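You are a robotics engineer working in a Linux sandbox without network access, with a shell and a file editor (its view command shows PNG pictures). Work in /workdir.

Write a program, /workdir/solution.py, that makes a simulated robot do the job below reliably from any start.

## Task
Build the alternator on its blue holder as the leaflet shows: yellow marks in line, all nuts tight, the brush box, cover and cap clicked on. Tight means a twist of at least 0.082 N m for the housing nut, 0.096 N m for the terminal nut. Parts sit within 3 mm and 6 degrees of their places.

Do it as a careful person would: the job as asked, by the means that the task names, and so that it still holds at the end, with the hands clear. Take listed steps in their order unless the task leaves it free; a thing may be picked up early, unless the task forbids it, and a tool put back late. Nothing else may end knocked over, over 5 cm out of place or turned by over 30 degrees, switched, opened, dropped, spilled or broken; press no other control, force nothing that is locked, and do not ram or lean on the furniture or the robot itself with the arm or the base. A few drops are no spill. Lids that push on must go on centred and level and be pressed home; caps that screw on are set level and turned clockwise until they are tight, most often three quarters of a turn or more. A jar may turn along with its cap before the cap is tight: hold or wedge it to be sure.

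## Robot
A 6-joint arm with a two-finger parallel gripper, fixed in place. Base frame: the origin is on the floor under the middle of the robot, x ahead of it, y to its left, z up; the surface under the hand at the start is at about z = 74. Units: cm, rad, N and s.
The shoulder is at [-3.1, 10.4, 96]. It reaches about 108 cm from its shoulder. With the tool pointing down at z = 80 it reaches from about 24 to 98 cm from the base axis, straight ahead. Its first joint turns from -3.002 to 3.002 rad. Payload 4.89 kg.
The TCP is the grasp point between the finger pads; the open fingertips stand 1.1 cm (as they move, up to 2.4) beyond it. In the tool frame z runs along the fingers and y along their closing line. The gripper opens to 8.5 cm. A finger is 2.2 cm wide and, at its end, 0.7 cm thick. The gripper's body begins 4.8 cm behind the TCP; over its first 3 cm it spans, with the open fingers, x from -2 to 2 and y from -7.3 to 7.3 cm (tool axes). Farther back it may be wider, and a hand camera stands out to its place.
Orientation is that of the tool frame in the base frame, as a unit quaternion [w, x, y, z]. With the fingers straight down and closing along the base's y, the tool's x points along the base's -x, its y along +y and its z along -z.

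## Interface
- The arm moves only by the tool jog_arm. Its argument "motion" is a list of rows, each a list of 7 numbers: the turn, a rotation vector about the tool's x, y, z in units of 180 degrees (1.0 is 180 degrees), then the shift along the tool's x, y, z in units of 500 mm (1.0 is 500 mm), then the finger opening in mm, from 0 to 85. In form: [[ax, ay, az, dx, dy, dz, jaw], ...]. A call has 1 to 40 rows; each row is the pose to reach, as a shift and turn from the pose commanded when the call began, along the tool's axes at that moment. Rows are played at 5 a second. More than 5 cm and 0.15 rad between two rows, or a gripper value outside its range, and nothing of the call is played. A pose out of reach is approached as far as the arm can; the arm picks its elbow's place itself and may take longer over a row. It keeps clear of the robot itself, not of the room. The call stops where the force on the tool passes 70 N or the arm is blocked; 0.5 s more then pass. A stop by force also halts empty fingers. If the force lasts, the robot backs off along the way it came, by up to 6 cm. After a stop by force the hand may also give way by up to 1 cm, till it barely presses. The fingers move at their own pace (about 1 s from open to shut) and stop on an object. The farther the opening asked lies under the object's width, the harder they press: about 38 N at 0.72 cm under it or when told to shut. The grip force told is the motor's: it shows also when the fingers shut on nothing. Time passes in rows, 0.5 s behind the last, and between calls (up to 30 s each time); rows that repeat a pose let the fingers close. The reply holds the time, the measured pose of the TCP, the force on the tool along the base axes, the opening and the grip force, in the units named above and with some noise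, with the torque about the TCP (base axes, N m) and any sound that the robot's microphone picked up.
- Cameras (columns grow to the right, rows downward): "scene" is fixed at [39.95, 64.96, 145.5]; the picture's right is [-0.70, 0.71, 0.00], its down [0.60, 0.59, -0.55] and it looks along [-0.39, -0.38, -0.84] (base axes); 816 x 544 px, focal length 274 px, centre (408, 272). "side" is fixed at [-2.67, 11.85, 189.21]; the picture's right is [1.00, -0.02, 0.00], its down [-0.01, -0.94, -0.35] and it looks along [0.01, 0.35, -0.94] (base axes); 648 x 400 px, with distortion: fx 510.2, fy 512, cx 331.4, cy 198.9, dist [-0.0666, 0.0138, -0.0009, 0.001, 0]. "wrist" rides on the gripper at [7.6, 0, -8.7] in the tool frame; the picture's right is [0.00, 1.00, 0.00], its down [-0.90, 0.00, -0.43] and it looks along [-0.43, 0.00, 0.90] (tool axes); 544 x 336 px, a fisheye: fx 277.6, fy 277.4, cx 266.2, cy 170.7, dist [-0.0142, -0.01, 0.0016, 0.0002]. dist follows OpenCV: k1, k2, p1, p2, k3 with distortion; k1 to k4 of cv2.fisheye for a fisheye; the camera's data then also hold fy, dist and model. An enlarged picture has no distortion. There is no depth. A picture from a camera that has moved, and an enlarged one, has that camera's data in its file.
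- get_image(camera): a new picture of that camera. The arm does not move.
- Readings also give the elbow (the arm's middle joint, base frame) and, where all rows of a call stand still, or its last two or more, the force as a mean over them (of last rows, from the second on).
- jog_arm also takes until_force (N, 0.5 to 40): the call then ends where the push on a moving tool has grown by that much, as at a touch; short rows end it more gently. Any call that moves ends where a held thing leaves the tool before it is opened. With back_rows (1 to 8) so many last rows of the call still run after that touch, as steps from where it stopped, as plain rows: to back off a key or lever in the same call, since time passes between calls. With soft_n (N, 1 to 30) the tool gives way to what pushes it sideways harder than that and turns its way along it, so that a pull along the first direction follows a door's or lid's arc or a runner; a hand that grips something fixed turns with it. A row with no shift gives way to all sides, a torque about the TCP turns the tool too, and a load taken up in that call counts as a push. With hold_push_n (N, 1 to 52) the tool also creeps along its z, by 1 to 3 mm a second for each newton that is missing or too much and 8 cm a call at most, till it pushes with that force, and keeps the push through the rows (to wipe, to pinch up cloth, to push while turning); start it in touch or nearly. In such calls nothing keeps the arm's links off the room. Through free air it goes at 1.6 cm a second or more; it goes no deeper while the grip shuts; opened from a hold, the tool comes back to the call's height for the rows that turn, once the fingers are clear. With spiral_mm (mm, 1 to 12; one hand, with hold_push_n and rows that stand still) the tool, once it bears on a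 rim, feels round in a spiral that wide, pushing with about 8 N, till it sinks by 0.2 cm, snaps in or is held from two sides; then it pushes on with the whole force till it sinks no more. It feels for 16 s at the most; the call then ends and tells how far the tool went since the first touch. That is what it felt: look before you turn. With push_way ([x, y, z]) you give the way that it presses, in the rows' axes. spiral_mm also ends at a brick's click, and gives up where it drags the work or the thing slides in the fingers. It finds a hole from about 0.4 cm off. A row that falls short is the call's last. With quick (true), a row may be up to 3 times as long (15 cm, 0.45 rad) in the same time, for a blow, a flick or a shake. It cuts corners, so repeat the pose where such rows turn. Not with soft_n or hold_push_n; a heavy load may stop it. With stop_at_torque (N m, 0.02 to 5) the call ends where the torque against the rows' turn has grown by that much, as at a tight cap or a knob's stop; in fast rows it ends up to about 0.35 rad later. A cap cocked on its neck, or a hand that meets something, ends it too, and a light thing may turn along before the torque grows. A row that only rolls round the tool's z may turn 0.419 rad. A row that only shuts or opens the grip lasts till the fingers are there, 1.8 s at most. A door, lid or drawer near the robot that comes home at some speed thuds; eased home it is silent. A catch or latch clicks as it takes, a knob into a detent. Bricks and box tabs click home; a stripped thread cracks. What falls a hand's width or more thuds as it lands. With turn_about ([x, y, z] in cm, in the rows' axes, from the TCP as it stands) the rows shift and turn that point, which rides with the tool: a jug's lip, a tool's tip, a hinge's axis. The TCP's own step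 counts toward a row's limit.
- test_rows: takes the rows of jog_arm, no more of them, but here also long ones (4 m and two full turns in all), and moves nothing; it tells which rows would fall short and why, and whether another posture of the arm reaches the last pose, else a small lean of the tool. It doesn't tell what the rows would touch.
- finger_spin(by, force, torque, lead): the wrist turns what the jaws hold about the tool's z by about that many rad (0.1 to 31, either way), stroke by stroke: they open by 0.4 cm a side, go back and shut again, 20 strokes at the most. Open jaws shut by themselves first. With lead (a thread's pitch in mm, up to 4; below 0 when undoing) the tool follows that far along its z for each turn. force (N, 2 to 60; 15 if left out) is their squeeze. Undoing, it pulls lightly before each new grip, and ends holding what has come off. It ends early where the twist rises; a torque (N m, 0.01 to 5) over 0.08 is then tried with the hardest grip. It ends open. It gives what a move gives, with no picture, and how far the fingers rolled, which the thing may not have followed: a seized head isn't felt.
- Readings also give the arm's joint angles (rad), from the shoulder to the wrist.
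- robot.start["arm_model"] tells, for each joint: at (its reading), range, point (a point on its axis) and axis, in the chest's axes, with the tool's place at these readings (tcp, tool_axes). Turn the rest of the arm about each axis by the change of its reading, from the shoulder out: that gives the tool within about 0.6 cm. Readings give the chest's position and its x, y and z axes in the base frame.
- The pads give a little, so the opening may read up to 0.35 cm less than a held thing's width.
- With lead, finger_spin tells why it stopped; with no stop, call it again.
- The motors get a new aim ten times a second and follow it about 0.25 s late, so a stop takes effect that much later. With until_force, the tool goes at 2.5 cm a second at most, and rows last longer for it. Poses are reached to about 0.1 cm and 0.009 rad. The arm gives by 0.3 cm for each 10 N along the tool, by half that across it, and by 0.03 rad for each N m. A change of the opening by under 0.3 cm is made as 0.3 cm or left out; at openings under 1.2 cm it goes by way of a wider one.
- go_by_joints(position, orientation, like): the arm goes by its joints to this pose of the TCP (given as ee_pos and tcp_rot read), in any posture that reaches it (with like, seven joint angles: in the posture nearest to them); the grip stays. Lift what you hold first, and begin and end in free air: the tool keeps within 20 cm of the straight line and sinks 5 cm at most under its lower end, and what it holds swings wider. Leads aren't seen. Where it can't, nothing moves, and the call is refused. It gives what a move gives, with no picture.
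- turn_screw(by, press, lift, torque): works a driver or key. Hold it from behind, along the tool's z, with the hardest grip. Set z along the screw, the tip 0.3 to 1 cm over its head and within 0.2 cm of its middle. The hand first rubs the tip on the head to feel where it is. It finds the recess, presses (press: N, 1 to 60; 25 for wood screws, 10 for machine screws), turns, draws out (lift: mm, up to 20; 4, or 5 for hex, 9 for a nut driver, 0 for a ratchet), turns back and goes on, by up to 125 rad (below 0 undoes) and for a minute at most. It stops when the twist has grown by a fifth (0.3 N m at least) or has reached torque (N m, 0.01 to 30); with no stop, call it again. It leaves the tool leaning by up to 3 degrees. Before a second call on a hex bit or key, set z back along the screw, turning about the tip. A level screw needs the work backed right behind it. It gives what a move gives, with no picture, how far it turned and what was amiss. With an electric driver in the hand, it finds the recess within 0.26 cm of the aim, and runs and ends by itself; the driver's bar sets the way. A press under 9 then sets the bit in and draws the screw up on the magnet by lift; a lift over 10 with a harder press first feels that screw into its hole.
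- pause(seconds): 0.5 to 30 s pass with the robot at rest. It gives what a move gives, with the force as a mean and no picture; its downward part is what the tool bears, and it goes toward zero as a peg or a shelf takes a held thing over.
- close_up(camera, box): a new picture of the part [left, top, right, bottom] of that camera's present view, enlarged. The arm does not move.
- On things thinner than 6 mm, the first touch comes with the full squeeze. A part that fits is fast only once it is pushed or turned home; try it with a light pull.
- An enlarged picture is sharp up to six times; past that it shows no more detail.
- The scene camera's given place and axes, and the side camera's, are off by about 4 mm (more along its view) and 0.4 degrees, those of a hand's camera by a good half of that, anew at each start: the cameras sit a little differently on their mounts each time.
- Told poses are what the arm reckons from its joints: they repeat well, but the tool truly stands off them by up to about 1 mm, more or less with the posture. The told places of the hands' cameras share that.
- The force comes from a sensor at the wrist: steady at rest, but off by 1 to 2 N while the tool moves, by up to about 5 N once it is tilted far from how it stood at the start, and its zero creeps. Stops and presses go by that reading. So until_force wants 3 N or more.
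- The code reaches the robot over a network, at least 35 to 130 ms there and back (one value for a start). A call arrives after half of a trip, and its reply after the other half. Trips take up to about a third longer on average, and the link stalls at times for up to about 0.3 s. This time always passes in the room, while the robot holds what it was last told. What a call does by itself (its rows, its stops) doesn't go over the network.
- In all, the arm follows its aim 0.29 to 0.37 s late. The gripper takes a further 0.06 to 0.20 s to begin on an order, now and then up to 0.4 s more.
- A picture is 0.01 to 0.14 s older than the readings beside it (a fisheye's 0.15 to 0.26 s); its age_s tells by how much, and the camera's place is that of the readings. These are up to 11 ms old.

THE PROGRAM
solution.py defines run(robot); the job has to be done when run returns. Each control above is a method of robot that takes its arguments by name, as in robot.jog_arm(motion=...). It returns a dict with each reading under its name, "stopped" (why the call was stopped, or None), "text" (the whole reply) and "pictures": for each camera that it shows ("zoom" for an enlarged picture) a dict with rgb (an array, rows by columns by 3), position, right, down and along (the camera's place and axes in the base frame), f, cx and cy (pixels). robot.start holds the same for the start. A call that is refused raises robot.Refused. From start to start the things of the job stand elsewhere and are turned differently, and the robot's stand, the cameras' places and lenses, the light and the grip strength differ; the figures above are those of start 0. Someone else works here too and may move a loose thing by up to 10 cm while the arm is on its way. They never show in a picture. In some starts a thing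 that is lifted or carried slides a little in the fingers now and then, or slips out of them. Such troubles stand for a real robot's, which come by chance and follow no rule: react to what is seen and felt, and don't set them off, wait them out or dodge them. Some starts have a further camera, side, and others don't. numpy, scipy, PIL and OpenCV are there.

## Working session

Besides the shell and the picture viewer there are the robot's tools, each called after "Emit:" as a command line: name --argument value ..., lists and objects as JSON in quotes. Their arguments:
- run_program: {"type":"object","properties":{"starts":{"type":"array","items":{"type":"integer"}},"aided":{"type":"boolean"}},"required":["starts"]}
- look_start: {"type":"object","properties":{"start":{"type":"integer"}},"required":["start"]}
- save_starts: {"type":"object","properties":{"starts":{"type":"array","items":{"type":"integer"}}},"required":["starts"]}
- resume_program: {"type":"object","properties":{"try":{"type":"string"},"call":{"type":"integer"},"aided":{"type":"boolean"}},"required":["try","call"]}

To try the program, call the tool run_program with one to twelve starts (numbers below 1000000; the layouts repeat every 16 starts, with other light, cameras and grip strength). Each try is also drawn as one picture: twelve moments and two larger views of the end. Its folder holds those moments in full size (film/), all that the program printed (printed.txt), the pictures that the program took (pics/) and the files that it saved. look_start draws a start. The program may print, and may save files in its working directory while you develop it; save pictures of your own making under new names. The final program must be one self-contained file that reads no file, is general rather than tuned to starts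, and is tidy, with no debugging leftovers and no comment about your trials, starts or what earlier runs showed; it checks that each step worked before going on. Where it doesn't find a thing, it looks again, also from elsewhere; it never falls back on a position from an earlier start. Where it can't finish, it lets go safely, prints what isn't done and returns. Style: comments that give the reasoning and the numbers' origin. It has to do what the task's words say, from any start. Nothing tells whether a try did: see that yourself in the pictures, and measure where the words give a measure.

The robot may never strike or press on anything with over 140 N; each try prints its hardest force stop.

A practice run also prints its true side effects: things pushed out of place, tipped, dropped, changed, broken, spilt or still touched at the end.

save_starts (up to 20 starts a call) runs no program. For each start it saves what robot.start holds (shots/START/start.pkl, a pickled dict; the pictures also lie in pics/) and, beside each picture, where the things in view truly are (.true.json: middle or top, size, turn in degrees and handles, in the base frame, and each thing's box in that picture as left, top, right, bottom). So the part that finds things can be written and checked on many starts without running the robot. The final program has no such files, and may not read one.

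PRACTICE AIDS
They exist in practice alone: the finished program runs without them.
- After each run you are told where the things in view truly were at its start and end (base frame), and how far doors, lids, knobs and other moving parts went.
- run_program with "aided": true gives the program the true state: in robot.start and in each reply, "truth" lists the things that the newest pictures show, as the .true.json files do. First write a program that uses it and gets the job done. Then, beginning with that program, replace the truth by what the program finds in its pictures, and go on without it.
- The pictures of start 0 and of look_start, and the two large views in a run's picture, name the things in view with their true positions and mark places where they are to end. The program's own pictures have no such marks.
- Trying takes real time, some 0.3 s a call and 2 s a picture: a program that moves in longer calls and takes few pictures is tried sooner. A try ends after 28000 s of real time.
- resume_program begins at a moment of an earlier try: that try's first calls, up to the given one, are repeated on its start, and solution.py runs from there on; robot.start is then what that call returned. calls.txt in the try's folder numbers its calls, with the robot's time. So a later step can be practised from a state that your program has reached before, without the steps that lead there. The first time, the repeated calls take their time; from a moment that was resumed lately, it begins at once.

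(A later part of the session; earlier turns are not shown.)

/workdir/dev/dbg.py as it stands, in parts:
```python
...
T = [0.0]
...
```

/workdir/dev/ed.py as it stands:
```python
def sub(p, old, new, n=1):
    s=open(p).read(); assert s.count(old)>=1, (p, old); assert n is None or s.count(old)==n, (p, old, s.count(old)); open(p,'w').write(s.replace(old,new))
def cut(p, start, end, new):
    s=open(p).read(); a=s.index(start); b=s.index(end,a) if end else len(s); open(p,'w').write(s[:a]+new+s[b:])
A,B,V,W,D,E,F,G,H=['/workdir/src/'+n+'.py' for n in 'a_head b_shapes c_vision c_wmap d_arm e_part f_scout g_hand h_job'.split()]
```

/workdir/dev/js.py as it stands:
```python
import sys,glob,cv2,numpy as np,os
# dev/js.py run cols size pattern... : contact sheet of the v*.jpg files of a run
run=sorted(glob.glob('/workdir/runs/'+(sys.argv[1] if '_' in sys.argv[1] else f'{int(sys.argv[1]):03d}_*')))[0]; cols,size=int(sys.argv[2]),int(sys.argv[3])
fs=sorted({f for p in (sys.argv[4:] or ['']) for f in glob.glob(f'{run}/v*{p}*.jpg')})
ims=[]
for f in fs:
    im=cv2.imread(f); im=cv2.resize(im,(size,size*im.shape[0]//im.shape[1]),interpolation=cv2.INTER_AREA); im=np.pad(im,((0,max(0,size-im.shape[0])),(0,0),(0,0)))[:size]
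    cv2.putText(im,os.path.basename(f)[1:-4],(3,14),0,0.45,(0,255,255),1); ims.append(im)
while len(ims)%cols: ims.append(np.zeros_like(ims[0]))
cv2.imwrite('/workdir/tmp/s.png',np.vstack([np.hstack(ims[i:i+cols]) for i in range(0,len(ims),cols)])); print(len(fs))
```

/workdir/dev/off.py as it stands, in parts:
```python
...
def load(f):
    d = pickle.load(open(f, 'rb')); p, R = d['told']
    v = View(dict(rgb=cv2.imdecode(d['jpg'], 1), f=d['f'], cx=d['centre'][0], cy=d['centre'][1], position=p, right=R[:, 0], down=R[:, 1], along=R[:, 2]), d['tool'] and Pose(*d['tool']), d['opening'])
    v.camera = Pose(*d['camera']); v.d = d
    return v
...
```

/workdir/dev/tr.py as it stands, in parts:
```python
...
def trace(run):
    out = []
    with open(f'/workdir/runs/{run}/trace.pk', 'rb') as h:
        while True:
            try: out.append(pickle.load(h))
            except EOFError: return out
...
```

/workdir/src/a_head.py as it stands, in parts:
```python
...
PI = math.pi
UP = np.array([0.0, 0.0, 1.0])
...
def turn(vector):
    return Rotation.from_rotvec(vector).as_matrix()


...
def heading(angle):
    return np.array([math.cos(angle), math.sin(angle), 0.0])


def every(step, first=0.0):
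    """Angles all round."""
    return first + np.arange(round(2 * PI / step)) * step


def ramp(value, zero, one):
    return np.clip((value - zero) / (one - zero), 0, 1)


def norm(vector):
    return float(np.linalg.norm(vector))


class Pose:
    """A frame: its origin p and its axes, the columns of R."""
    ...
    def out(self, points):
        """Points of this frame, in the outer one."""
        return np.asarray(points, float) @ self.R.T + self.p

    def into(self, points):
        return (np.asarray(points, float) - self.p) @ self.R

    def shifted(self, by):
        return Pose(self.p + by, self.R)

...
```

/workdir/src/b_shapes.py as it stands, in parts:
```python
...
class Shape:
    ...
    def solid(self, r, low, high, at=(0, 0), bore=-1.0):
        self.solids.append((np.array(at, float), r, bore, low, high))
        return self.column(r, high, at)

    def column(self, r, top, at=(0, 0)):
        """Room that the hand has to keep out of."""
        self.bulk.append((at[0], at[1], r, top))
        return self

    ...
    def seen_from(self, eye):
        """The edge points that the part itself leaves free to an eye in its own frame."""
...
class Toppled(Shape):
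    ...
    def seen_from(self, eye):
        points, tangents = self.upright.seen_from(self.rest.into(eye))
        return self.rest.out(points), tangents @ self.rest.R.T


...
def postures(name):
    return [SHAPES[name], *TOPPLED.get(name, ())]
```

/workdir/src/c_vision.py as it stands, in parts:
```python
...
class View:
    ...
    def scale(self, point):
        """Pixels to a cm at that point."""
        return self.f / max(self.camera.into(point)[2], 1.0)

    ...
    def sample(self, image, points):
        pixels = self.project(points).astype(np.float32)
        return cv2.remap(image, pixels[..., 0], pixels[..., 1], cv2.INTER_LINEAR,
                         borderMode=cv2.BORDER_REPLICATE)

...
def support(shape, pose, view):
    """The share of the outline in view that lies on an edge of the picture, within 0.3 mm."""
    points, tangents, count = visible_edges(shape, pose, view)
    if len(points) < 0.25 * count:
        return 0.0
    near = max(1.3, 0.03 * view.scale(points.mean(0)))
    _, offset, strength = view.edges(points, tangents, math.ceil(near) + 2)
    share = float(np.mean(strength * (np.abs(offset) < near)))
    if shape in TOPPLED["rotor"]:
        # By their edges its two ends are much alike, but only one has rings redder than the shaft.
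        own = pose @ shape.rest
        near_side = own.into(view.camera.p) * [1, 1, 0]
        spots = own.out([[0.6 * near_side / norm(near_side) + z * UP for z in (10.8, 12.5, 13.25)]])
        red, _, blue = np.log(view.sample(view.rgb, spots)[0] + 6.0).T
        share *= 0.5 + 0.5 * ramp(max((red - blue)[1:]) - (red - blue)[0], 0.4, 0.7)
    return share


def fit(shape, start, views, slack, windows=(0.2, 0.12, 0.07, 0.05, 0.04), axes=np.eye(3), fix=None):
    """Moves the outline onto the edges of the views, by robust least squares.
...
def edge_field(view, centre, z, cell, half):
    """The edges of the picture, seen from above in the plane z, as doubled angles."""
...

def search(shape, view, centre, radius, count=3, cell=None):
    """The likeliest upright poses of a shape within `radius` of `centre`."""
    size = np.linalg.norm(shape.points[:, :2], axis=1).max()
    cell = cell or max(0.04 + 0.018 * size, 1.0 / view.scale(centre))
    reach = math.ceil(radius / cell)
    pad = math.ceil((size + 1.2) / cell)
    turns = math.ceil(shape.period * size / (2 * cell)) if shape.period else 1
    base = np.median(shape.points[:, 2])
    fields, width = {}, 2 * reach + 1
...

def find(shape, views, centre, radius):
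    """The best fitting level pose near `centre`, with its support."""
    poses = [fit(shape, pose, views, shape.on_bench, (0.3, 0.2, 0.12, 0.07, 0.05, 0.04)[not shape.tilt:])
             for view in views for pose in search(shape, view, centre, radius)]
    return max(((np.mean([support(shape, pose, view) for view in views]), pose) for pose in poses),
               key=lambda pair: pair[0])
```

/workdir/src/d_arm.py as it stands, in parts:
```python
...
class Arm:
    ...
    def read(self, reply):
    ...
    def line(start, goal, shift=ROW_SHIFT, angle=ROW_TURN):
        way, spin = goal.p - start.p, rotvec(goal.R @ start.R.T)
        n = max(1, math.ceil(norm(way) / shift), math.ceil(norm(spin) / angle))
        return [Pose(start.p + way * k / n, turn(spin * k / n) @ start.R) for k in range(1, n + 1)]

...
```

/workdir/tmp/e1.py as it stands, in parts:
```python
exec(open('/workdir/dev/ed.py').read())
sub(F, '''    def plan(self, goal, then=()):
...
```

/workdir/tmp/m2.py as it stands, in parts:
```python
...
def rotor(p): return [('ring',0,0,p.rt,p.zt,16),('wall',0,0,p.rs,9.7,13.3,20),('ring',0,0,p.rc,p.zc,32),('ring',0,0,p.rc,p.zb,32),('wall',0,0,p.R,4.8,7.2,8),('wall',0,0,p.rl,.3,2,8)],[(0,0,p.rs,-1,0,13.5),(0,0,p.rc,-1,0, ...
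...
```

View /workdir/tmp/s.png

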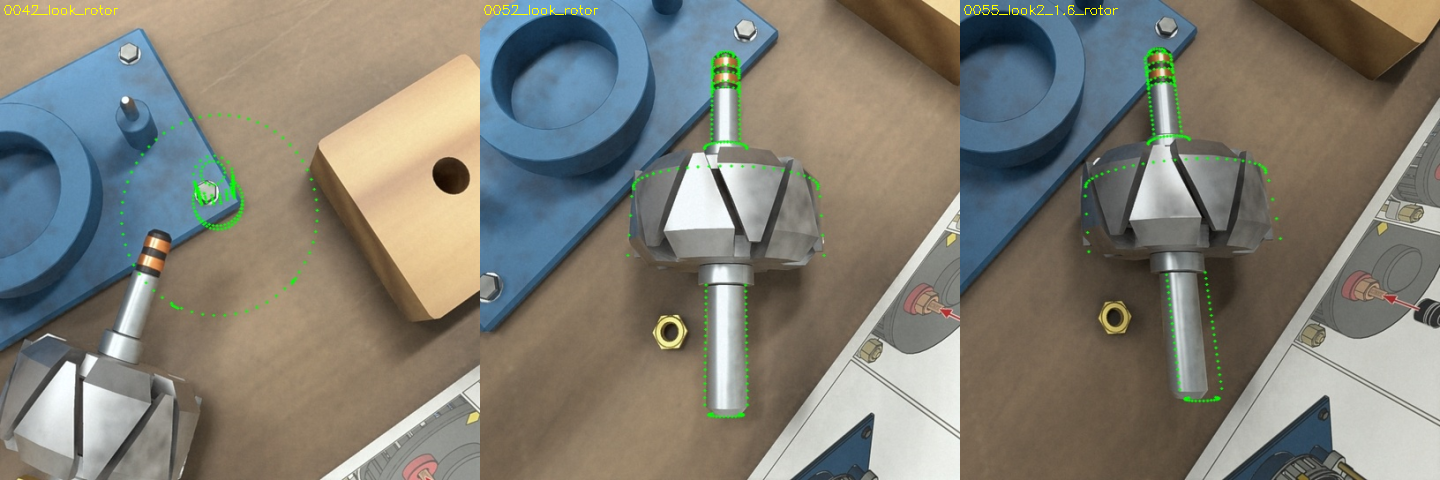

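```bash
cd /workdir && cat dev/off.py; grep -H "Trying again" runs/0{1[0-9],2[0-5],30}_*/printed.txt | cut -c1-150 | grep -v "030_start6"; cat > tmp/slips.py <<'EOF'
import sys,glob,os; sys.path.insert(0,'/workdir/dev'); from tr import trace
import numpy as np
for d in sorted(glob.glob('/workdir/runs/0*')):
    if not os.path.exists(d+'/trace.pk'): continue
    try: T=[t for t in trace(os.path.basename(d)) if t[3].get('ee_pos') is not None]
    except Exception as e: continue
    for i,(n,name,kw,r) in enumerate(T):
        if 'left the tool' in (r.get('stopped') or ''):
            j=i
            while j>0 and not (len(T[j][2].get('motion',[]))==2 and T[j][3]['grip_width']<T[j-1][3]['grip_width']-0.3 and 'left' not in (T[j][3].get('stopped') or '')): j-=1
            g=T[j][3]
            print(os.path.basename(d),n,'dt %.1f'%(r['time']-g['time']),'moved',np.round(np.subtract(r['ee_pos'],g['ee_pos']),1),'w',g['grip_width'],r['stopped'][:18],'of',len(kw['motion']),r.get('heard',''))
EOF
python3 tmp/slips.py
```

```text
import pickle, glob, sys, time
for f in sorted(glob.glob('/workdir/src/[a-y]_*.py')): exec(open(f).read())
np.set_printoptions(suppress=True, precision=2, linewidth=170)
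def load(f):
    d = pickle.load(open(f, 'rb')); p, R = d['told']
    v = View(dict(rgb=cv2.imdecode(d['jpg'], 1), f=d['f'], cx=d['centre'][0], cy=d['centre'][1], position=p, right=R[:, 0], down=R[:, 1], along=R[:, 2]), d['tool'] and Pose(*d['tool']), d['opening'])
    v.camera = Pose(*d['camera']); v.d = d
    return v
def sheet(ims, cols, name='/workdir/tmp/s.png', scale=1):
    h, w = max(i.shape[0] for i in ims), max(i.shape[1] for i in ims)
    out = np.zeros((h * -(-len(ims) // cols), w * cols, 3), np.uint8)
    for k, i in enumerate(ims): out[k // cols * h:k // cols * h + i.shape[0], k % cols * w:k % cols * w + i.shape[1]] = i
    cv2.imwrite(name, cv2.resize(out[..., ::-1], None, fx=scale, fy=scale, interpolation=cv2.INTER_AREA))
RUNS = sorted(glob.glob('/workdir/runs/01[89]_*/truth.pk'), key=lambda f: int(f.split('start')[1].split('/')[0]))
NAMES = {'wound stator': 'stator', 'small rotor': 'rotor', 'bearing sleeve': 'sleeve', 'small rectifier': 'rectifier', 'blue regulator': 'regulator', 'terminal bush': 'bush', 'end cover': 'cover', 'terminal cap': 'cap'}
def survey(f):
    d = pickle.load(open(f, 'rb')); H = Pose(*d['holder']); things = []
    for t in d['truth']:
        n = NAMES.get(t['name'], t['name']); pose = Pose.level([*t['centre'][:2], t['foot_top_z'][0]], math.radians(t['yaw']))
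        off = {'rectifier': (0, -1.33, 0), 'brush box': (0, .68, 0), 'drive end housing': (-.28, 0, 0)}.get(n, (0, 0, 0))
        things.append((n, pose @ Pose(off)))
    return H, [load(g) for g in sorted(glob.glob(f.replace('truth.pk', 's*.pk')))], things
runs/021_start0/printed.txt:Trying again: there is no way for the arm.
runs/021_start0/printed.txt:Trying again: there is no way for the arm.
runs/021_start0/printed.txt:Trying again: there is no way for the arm.
runs/021_start0/printed.txt:Trying again: there is no way for the arm.
runs/021_start0/printed.txt:Trying again: there is no way for the arm.
runs/021_start0/printed.txt:Trying again: there is no way for the arm.
runs/021_start0/printed.txt:Trying again: there is no way for the arm.
runs/023_start0/printed.txt:Trying again: the fingers did not get the housing nut.
runs/023_start0/printed.txt:Trying again: the housing nut is not where it was.
runs/023_start0/printed.txt:Trying again: there is no way for the arm.
runs/023_start0/printed.txt:Trying again: the fingers touched something at the bush.
runs/023_start0/printed.txt:Trying again: the fingers touched something at the bush.
runs/023_start0/printed.txt:Trying again: the fingers touched something at the bush.
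runs/023_start0/printed.txt:Trying again: the fingers touched something at the bush.
runs/023_start0/printed.txt:Trying again: the fingers touched something at the bush.
runs/023_start0/printed.txt:Trying again: the fingers touched something at the bush.
runs/025_start0/printed.txt:Trying again: the arm did not get through: stopped in row 6: the held thing left the tool; the commanded pose is now the m
runs/025_start0/printed.txt:Trying again: the fingers did not get the rotor.
runs/025_start0/printed.txt:Trying again: the rotor is not where it was.
runs/025_start1/printed.txt:Trying again: the arm did not get through: stopped in row 12: the held thing left the tool; the commanded pose is now the 
runs/025_start1/printed.txt:Trying again: the arm did not get through: stopped in row 8: the held thing left the tool; the commanded pose is now the m
runs/025_start1/printed.txt:Trying again: the fingers did not get the rotor.
runs/025_start1/printed.txt:Trying again: the rotor is not where it was.
runs/025_start2/printed.txt:Trying again: the regulator is not where it was.
runs/030_start4/printed.txt:Trying again: the arm did not get through: stopped in row 17: the held thing left the tool; the commanded pose is now the 
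runs/030_start4/printed.txt:Trying again: the arm did not get through: stopped in row 13: the held thing left the tool; the commanded pose is now the 
025_start0 149 dt 1.9 moved [-0.  -0.1  5.5] w 1.16 stopped in row 6:  of 6 
025_start1 64 dt 4.8 moved [-14.6  -0.7  10.3] w 1.4 stopped in row 12: of 16 thud
025_start1 124 dt 3.7 moved [-11.2   6.   15.4] w 3.47 stopped in row 8:  of 18 thud
030_start4 46 dt 6.6 moved [-30.4   2.9   3.6] w 1.2 stopped in row 17: of 17 thud
030_start4 147 dt 4.9 moved [ 9.6 19.   7.1] w 3.48 stopped in row 13: of 13 
```

```bash
cd /workdir && python3 dev/js.py 030_start5 4 360 "ver0_drive" "ver0_large" "ver0_stator" "ver0_rotor" "ver0_smallb" "ver0_slip" "ver0_rect" "ver0_cover"; ls runs/030_start5/state*; grep -c . runs/030_start5/printed.txt; grep -H "Trying\|make room" runs/030_start[57]/printed.txt
```

```text
8
runs/030_start5/state_0039_survey.txt
runs/030_start5/state_0098_driveendhousing.txt
runs/030_start5/state_0125_largebearing.txt
runs/030_start5/state_0147_stator.txt
runs/030_start5/state_0169_rotor.txt
runs/030_start5/state_0191_smallbearing.txt
runs/030_start5/state_0216_sleeve.txt
runs/030_start5/state_0260_slipringhousing.txt
runs/030_start5/state_0300_housingnut.txt
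runs/030_start5/state_0339_housingnut.txt
runs/030_start5/state_0378_housingnut.txt
runs/030_start5/state_0475_housingnut.txt
runs/030_start5/state_0549_housingnut.txt
runs/030_start5/state_0571_regulator.txt
runs/030_start5/state_0595_rectifier.txt
runs/030_start5/state_0623_brushbox.txt
runs/030_start5/state_0674_cover.txt
runs/030_start5/state_0698_bush.txt
runs/030_start5/state_0737_terminalnut.txt
runs/030_start5/state_0755_terminalnut.txt
runs/030_start5/state_0781_cap.txt
270
runs/030_start5/printed.txt:[39 78s] make room rotor 4.413
runs/030_start5/printed.txt:[54 104s] make room sleeve 4.856
runs/030_start7/printed.txt:[37 81s] make room rotor -2.142
```

View /workdir/tmp/s.png

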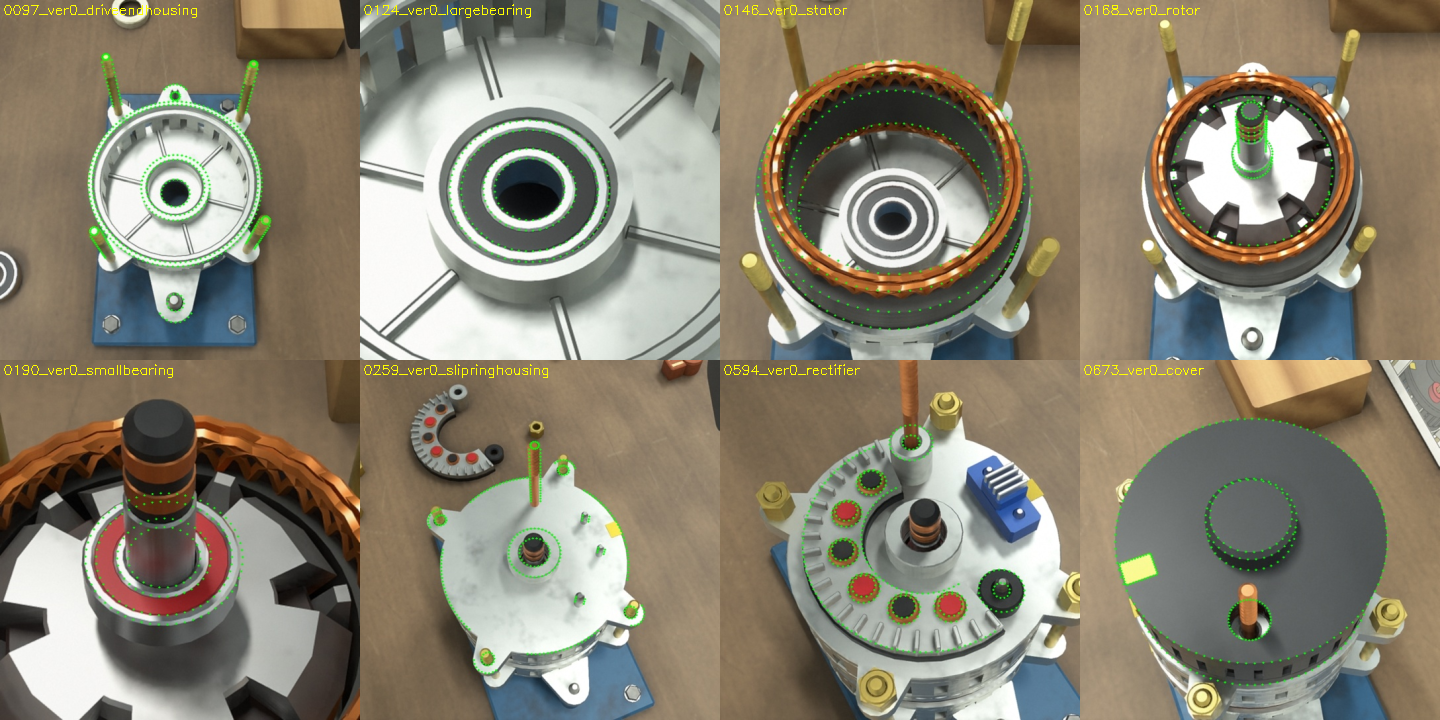

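```bash
cd /workdir && grep -h "CONFIRM" runs/025_start[23]/printed.txt runs/030_start[57]/printed.txt | grep -v " nut" | sed 's/^\[[0-9 s]*\] CONFIRM //; s/\[[^]]*\] off/off/' | sort | cut -c1-130
```

```text
brush box off [ 0.018 -0.014  0.03 ] tilt 0.002 yaw 0.017 sup [0.861 0.849 0.646 0.409]
brush box off [-0.002  0.038  0.026] tilt 0.003 yaw -0.009 sup [0.903 0.903 0.614 0.388]
brush box off [-0.002 -0.037  0.09 ] tilt 0.010 yaw -0.015 sup [0.809 0.808 0.57  0.375]
brush box off [-0.04   0.044  0.051] tilt 0.011 yaw -0.007 sup [0.893 0.891 0.638 0.394]
bush off [-0.016  0.034  0.041] tilt 0.008 yaw -0.000 sup [0.805 0.851 0.46  0.476]
bush off [-0.016  0.058  0.113] tilt 0.009 yaw -0.000 sup [0.635 0.656 0.658 0.448]
bush off [-0.039 -0.015  0.066] tilt 0.010 yaw -0.000 sup [0.844 0.852 0.679 0.501]
bush off [0.009 0.013 0.139] tilt 0.009 yaw -0.000 sup [0.728 0.724 0.586 0.514]
cap off [0.003 0.03  0.115] tilt 0.003 yaw 0.000 sup [0.818 0.827 0.826 0.444]
cap off [0.018 0.041 0.04 ] tilt 0.004 yaw -0.000 sup [0.57  0.557 0.567 0.371]
cap off [0.026 0.092 0.202] tilt 0.005 yaw -0.000 sup [0.8   0.843 0.846 0.643]
cap off [0.038 0.02  0.291] tilt 0.004 yaw 0.000 sup [0.802 0.813 0.816 0.833]
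cover off [ 0.027 -0.018  0.034] tilt 0.001 yaw -0.000 sup [0.89  0.89  0.894 0.86 ]
cover off [-0.054  0.003  0.053] tilt 0.002 yaw -0.002 sup [0.899 0.901 0.901 0.902]
cover off [-0.072 -0.02   0.046] tilt 0.008 yaw 0.004 sup [0.696 0.7   0.696 0.66 ]
cover off [0.027 0.034 0.016] tilt 0.001 yaw -0.002 sup [0.881 0.879 0.888 0.888]
drive end housing off [ 0.019 -0.028  0.061] tilt 0.002 yaw 0.006 sup [0.801 0.804 0.794 0.772]
drive end housing off [ 0.034 -0.029  0.054] tilt 0.000 yaw 0.001 sup [0.916 0.916 0.917 0.917]
drive end housing off [-0.014  0.02   0.091] tilt 0.003 yaw 0.004 sup [0.913 0.913 0.913 0.911]
drive end housing off [-0.046  0.011  0.033] tilt 0.003 yaw 0.001 sup [0.93  0.93  0.928 0.926]
large bearing off [ 0.035  0.045 -0.019] tilt 0.006 yaw 0.000 sup [0.878 0.883 0.621 0.544]
large bearing off [-0.004  0.002 -0.11 ] tilt 0.010 yaw 0.000 sup [0.871 0.797 0.607 0.442]
large bearing off [-0.013  0.006 -0.042] tilt 0.012 yaw 0.000 sup [0.766 0.744 0.6   0.331]
large bearing off [0.022 0.025 0.044] tilt 0.003 yaw 0.000 sup [0.797 0.756 0.631 0.34 ]
rectifier off [ 0.014  0.003 -0.076] tilt 0.012 yaw 0.002 sup [0.732 0.685 0.551 0.363]
rectifier off [ 0.057 -0.014 -0.042] tilt 0.006 yaw 0.007 sup [0.63  0.628 0.457 0.368]
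rectifier off [0.027 0.049 0.031] tilt 0.002 yaw -0.002 sup [0.812 0.811 0.81  0.309]
rectifier off [0.063 0.027 0.02 ] tilt 0.008 yaw 0.004 sup [0.778 0.778 0.559 0.274]
regulator off [ 0.006 -0.046 -0.028] tilt 0.001 yaw 0.004 sup [0.821 0.737 0.577 0.479]
regulator off [ 0.048  0.036 -0.022] tilt 0.009 yaw -0.013 sup [0.72  0.65  0.465 0.502]
regulator off [-0.024  0.067 -0.055] tilt 0.001 yaw -0.000 sup [0.914 0.743 0.534 0.538]
regulator off [0.044 0.014 0.003] tilt 0.007 yaw 0.003 sup [0.722 0.661 0.589 0.497]
rotor off [ 0.02  -0.096  0.052] tilt 0.001 yaw -0.002 sup [0.673 0.652 0.518 0.496]
rotor off [ 0.053 -0.021 -0.016] tilt 0.005 yaw 0.009 sup [0.667 0.665 0.514 0.472]
rotor off [-0.011  0.036  0.004] tilt 0.002 yaw -0.010 sup [0.603 0.587 0.478 0.473]
rotor off [-0.027  0.037 -0.021] tilt 0.005 yaw 0.008 sup [0.527 0.524 0.478 0.52 ]
sleeve off [ 0.043 -0.002  0.02 ] tilt 0.007 yaw 0.000 sup [0.857 0.857 0.442 0.458]
sleeve off [ 0.075 -0.    -0.088] tilt 0.017 yaw 0.000 sup [0.879 0.879 0.452 0.451]
sleeve off [-0.008 -0.044 -0.007] tilt 0.010 yaw 0.000 sup [0.847 0.845 0.434 0.44 ]
sleeve off [-0.054  0.077  0.027] tilt 0.008 yaw 0.000 sup [0.673 0.674 0.641 0.416]
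slip ring housing off [ 0.007 -0.012 -0.105] tilt 0.004 yaw 0.002 sup [0.914 0.918 0.912 0.912]
slip ring housing off [ 0.042  0.066 -0.136] tilt 0.007 yaw -0.003 sup [0.664 0.667 0.662 0.384]
slip ring housing off [ 0.06  -0.002 -0.091] tilt 0.006 yaw -0.002 sup [0.905 0.908 0.911 0.906]
slip ring housing off [-0.009  0.047 -0.065] tilt 0.003 yaw 0.000 sup [0.869 0.871 0.877 0.873]
small bearing off [ 0.004 -0.002  0.08 ] tilt 0.009 yaw 0.000 sup [0.653 0.601 0.551 0.435]
small bearing off [ 0.05  -0.054  0.085] tilt 0.017 yaw 0.000 sup [0.717 0.647 0.409 0.371]
small bearing off [ 0.095 -0.013 -0.022] tilt 0.008 yaw 0.000 sup [0.71  0.718 0.586 0.416]
small bearing off [0.009 0.013 0.085] tilt 0.024 yaw 0.000 sup [0.759 0.698 0.605 0.466]
stator off [ 0.022 -0.042  0.028] tilt 0.003 yaw 0.000 sup [0.709 0.718 0.345 0.299]
stator off [ 0.05   0.026 -0.022] tilt 0.003 yaw 0.000 sup [0.598 0.596 0.363 0.281]
stator off [-0.013 -0.019 -0.058] tilt 0.005 yaw 0.000 sup [0.6   0.594 0.335 0.297]
stator off [-0.03   0.098 -0.041] tilt 0.007 yaw -0.000 sup [0.661 0.611 0.385 0.318]
```

```bash
cd /workdir && cat > tmp/e2.py <<'EOF'
exec(open('/workdir/dev/ed.py').read())
sub(B, '''        return self.column(r, high, at)

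''', '''        if bore < 3.0:
            return self.column(r, high, at)
        # The fingers fit into so wide a bore: only its wall and its floor are in their way.
        for a in every(0.6 * (r - bore) / r):
            self.column(0.55 * (r - bore), high, (r + bore) / 2 * heading(a))
        return self.column(r, low, at)

''')
cut(V, '''        near_side = own.into''', '''    return share
''', '''        x, y, _ = own.into(view.camera.p)
        spots = own.out([[0.6 * heading(math.atan2(y, x) + a) + z * UP for z in (10.8, 12.5, 13.25)]
                         for a in (-0.7, -0.35, 0.0, 0.35, 0.7)])
        red, _, blue = np.log(view.sample(view.rgb, spots) + 6.0).T
        shaft, *rings = np.sort(red - blue)[:, -2]      # beside the white gleam that runs along them
        share *= 0.5 + 0.5 * ramp(max(rings) - shaft, 0.35, 0.6)
''')
cut(V, '''def search(''', '''def find(''', '''def search(shape, view, centre, radius, count=3, leans=(np.eye(3),), yaws=None):
    """The likeliest poses of a shape within `radius` of `centre`: upright, or with those leans."""
    size = np.linalg.norm(shape.points[:, :2], axis=1).max()
    cell = max(0.04 + 0.018 * size, 1.0 / view.scale(centre))
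    reach = math.ceil(radius / cell)
    pad = math.ceil((size + 1.2) / cell)
    low, span = yaws or (0.0, shape.period)
    turns = math.ceil(span * size / (2 * cell)) if span else 1
    poses = [Pose(centre, lean @ turn((low + k * span / turns) * UP)) for lean in leans for k in range(turns)]
    base = centre[2] + np.median(shape.points[:, 2])
    fields, width, eye = {}, 2 * reach + 1, view.camera.p
    scores = np.zeros((len(poses), width, width), np.float32)
    for k, pose in enumerate(poses):
        points, tangents = shape.seen_from(pose.into(eye))
        ends = [pose.out(points), pose.out(points + 0.01 * tangents)]
        # Each point is looked up in the plane nearest to its height, as the camera sees it there.
        layers = base + 1.5 * np.round((ends[0][:, 2] - base) / 1.5)
        ends = [eye + (p - eye) * ((layers - eye[2]) / (p[:, 2] - eye[2]))[:, None] for p in ends]
        angles = 2 * np.arctan2(*(ends[1] - ends[0])[:, 1::-1].T)
        cells = np.clip(np.round((ends[0] - centre)[:, :2] / cell).astype(int), -pad, pad) + pad
        score = np.zeros((width, width, 2), np.float32)
        for z, (i, j), way in zip(layers, cells, -np.c_[np.cos(angles), np.sin(angles)].astype(np.float32)):
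            if z not in fields:
                fields[z] = edge_field(view, centre, z, cell, reach + pad)
            score += fields[z][j:j + width, i:i + width] * way
        scores[k] = score.sum(2) / len(points)
    found = []
    for _ in range(count):
        k, j, i = np.unravel_index(np.argmax(scores), scores.shape)
        found.append(poses[k].shifted(np.array([i - reach, j - reach, 0]) * cell))
        scores[np.arange(k - 3, k + 4) % len(poses), max(j - 3, 0):j + 4, max(i - 3, 0):i + 4] = -1
    return found


def mean_support(shape, pose, views):
    return float(np.mean([support(shape, pose, view) for view in views]))


def best_of(shape, poses, views):
    """The pose that fits the views best, after its support."""
    return max(((mean_support(shape, pose, views), pose) for pose in poses), key=lambda pair: pair[0])


''')
cut(V, '''    return max(((np.mean([support(shape, pose, view)''', None, '''    return best_of(shape, poses, views)


def find_anyhow(shape, views, last, radius, heights):
    """Poses at any tilt, near the one that a part had before it fell, with its foot between those heights."""
    size = np.linalg.norm(shape.points[:, :2], axis=1).max()
    most = min(0.6, 2.4 / shape.size)
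    leans = [np.eye(3)] + [turn(most * share * heading(a)) for share, n in ((0.5, 3), (1.0, 4)) for a in every(PI / n)]
    yaws = (last.yaw - 0.6, 1.2) if size > 4 and shape.period and not shape.tilt else None      # big parts hardly spin
    step, slack, poses = np.clip(3.0 / size, 0.9, 2.4), (0.5, 0.5, 0.5, 0.15, 0.15, 0.2), []
    for z, view in itertools.product(np.arange(heights[0], heights[1] + step, step), views):
        for pose in search(shape, view, np.r_[last.p[:2], z], radius, 2, leans, yaws):
            # One view tells the sight line on which it lies; all of them, how far along that line.
            pose = fit(shape, pose, [view], (0.3, 0.3, 0.1, 0.1, 0.1, 0.1), (0.25, 0.15, 0.08))
            sight = pose.out(shape.middle) - view.camera.p
            poses.append(best_of(shape, [pose.shifted(sight * dz / sight[2])
                                         for dz in np.arange(-0.6 * step, 0.6 * step, 0.12)], views))
    poses = [fit(shape, pose, views, slack) for _, pose in sorted(poses, key=lambda pair: -pair[0])[:10]]
    return sorted(((mean_support(shape, pose, views), pose) for pose in poses), key=lambda pair: -pair[0])

''')
EOF
python3 tmp/e2.py; cat > tmp/v1.py <<'EOF'
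exec(open('/workdir/dev/off.py').read())
for run,names in (('030_start6',['v0052_look_rotor','v0055_look2_1.6_rotor']),):
    views=[load(f'/workdir/runs/{run}/{n}.pk') for n in names]
    for sh in postures('rotor'):
        t=time.time(); s,p=find(sh,views,np.array([55.777,59.714,74.05]),1.5); print(sh.tilt,s,p.p,p.yaw,time.time()-t)
for f in sorted(glob.glob('/workdir/runs/028_start1/v*look*rotor.pk')):
    v=load(f); p=Pose(*v.d['pose']); print(f[-30:],[ (round(find(sh,[v],p.p,1.5)[0],2)) for sh in postures('rotor')])
EOF
python3 tmp/v1.py
```

```text
0.0 0.24657747149467468 [56.75 60.39 74.12] 5.191012688468711e-21 0.1660294532775879
1.07 0.15854120254516602 [55.73 59.46 74.06] -0.09416987870877899 0.8043103218078613
1.5707963267948966 0.6500601172447205 [55.79 59.73 74.01] 3.0936374229703856 0.731313943862915
2.07 0.15201357752084732 [56.55 59.78 74.06] 3.091386044483117 0.6951406002044678
028_start1/v0205_look_rotor.pk [0.7, 0.17, 0.11, 0.14]
028_start1/v0219_look_rotor.pk [0.25, 0.11, 0.09, 0.1]
tart1/v0223_look2_0.0_rotor.pk [0.31, 0.13, 0.12, 0.12]
028_start1/v0237_look_rotor.pk [0.19, 0.6, 0.23, 0.26]
tart1/v0241_look2_1.1_rotor.pk [0.18, 0.68, 0.17, 0.25]
028_start1/v0259_look_rotor.pk [0.63, 0.14, 0.09, 0.13]
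```

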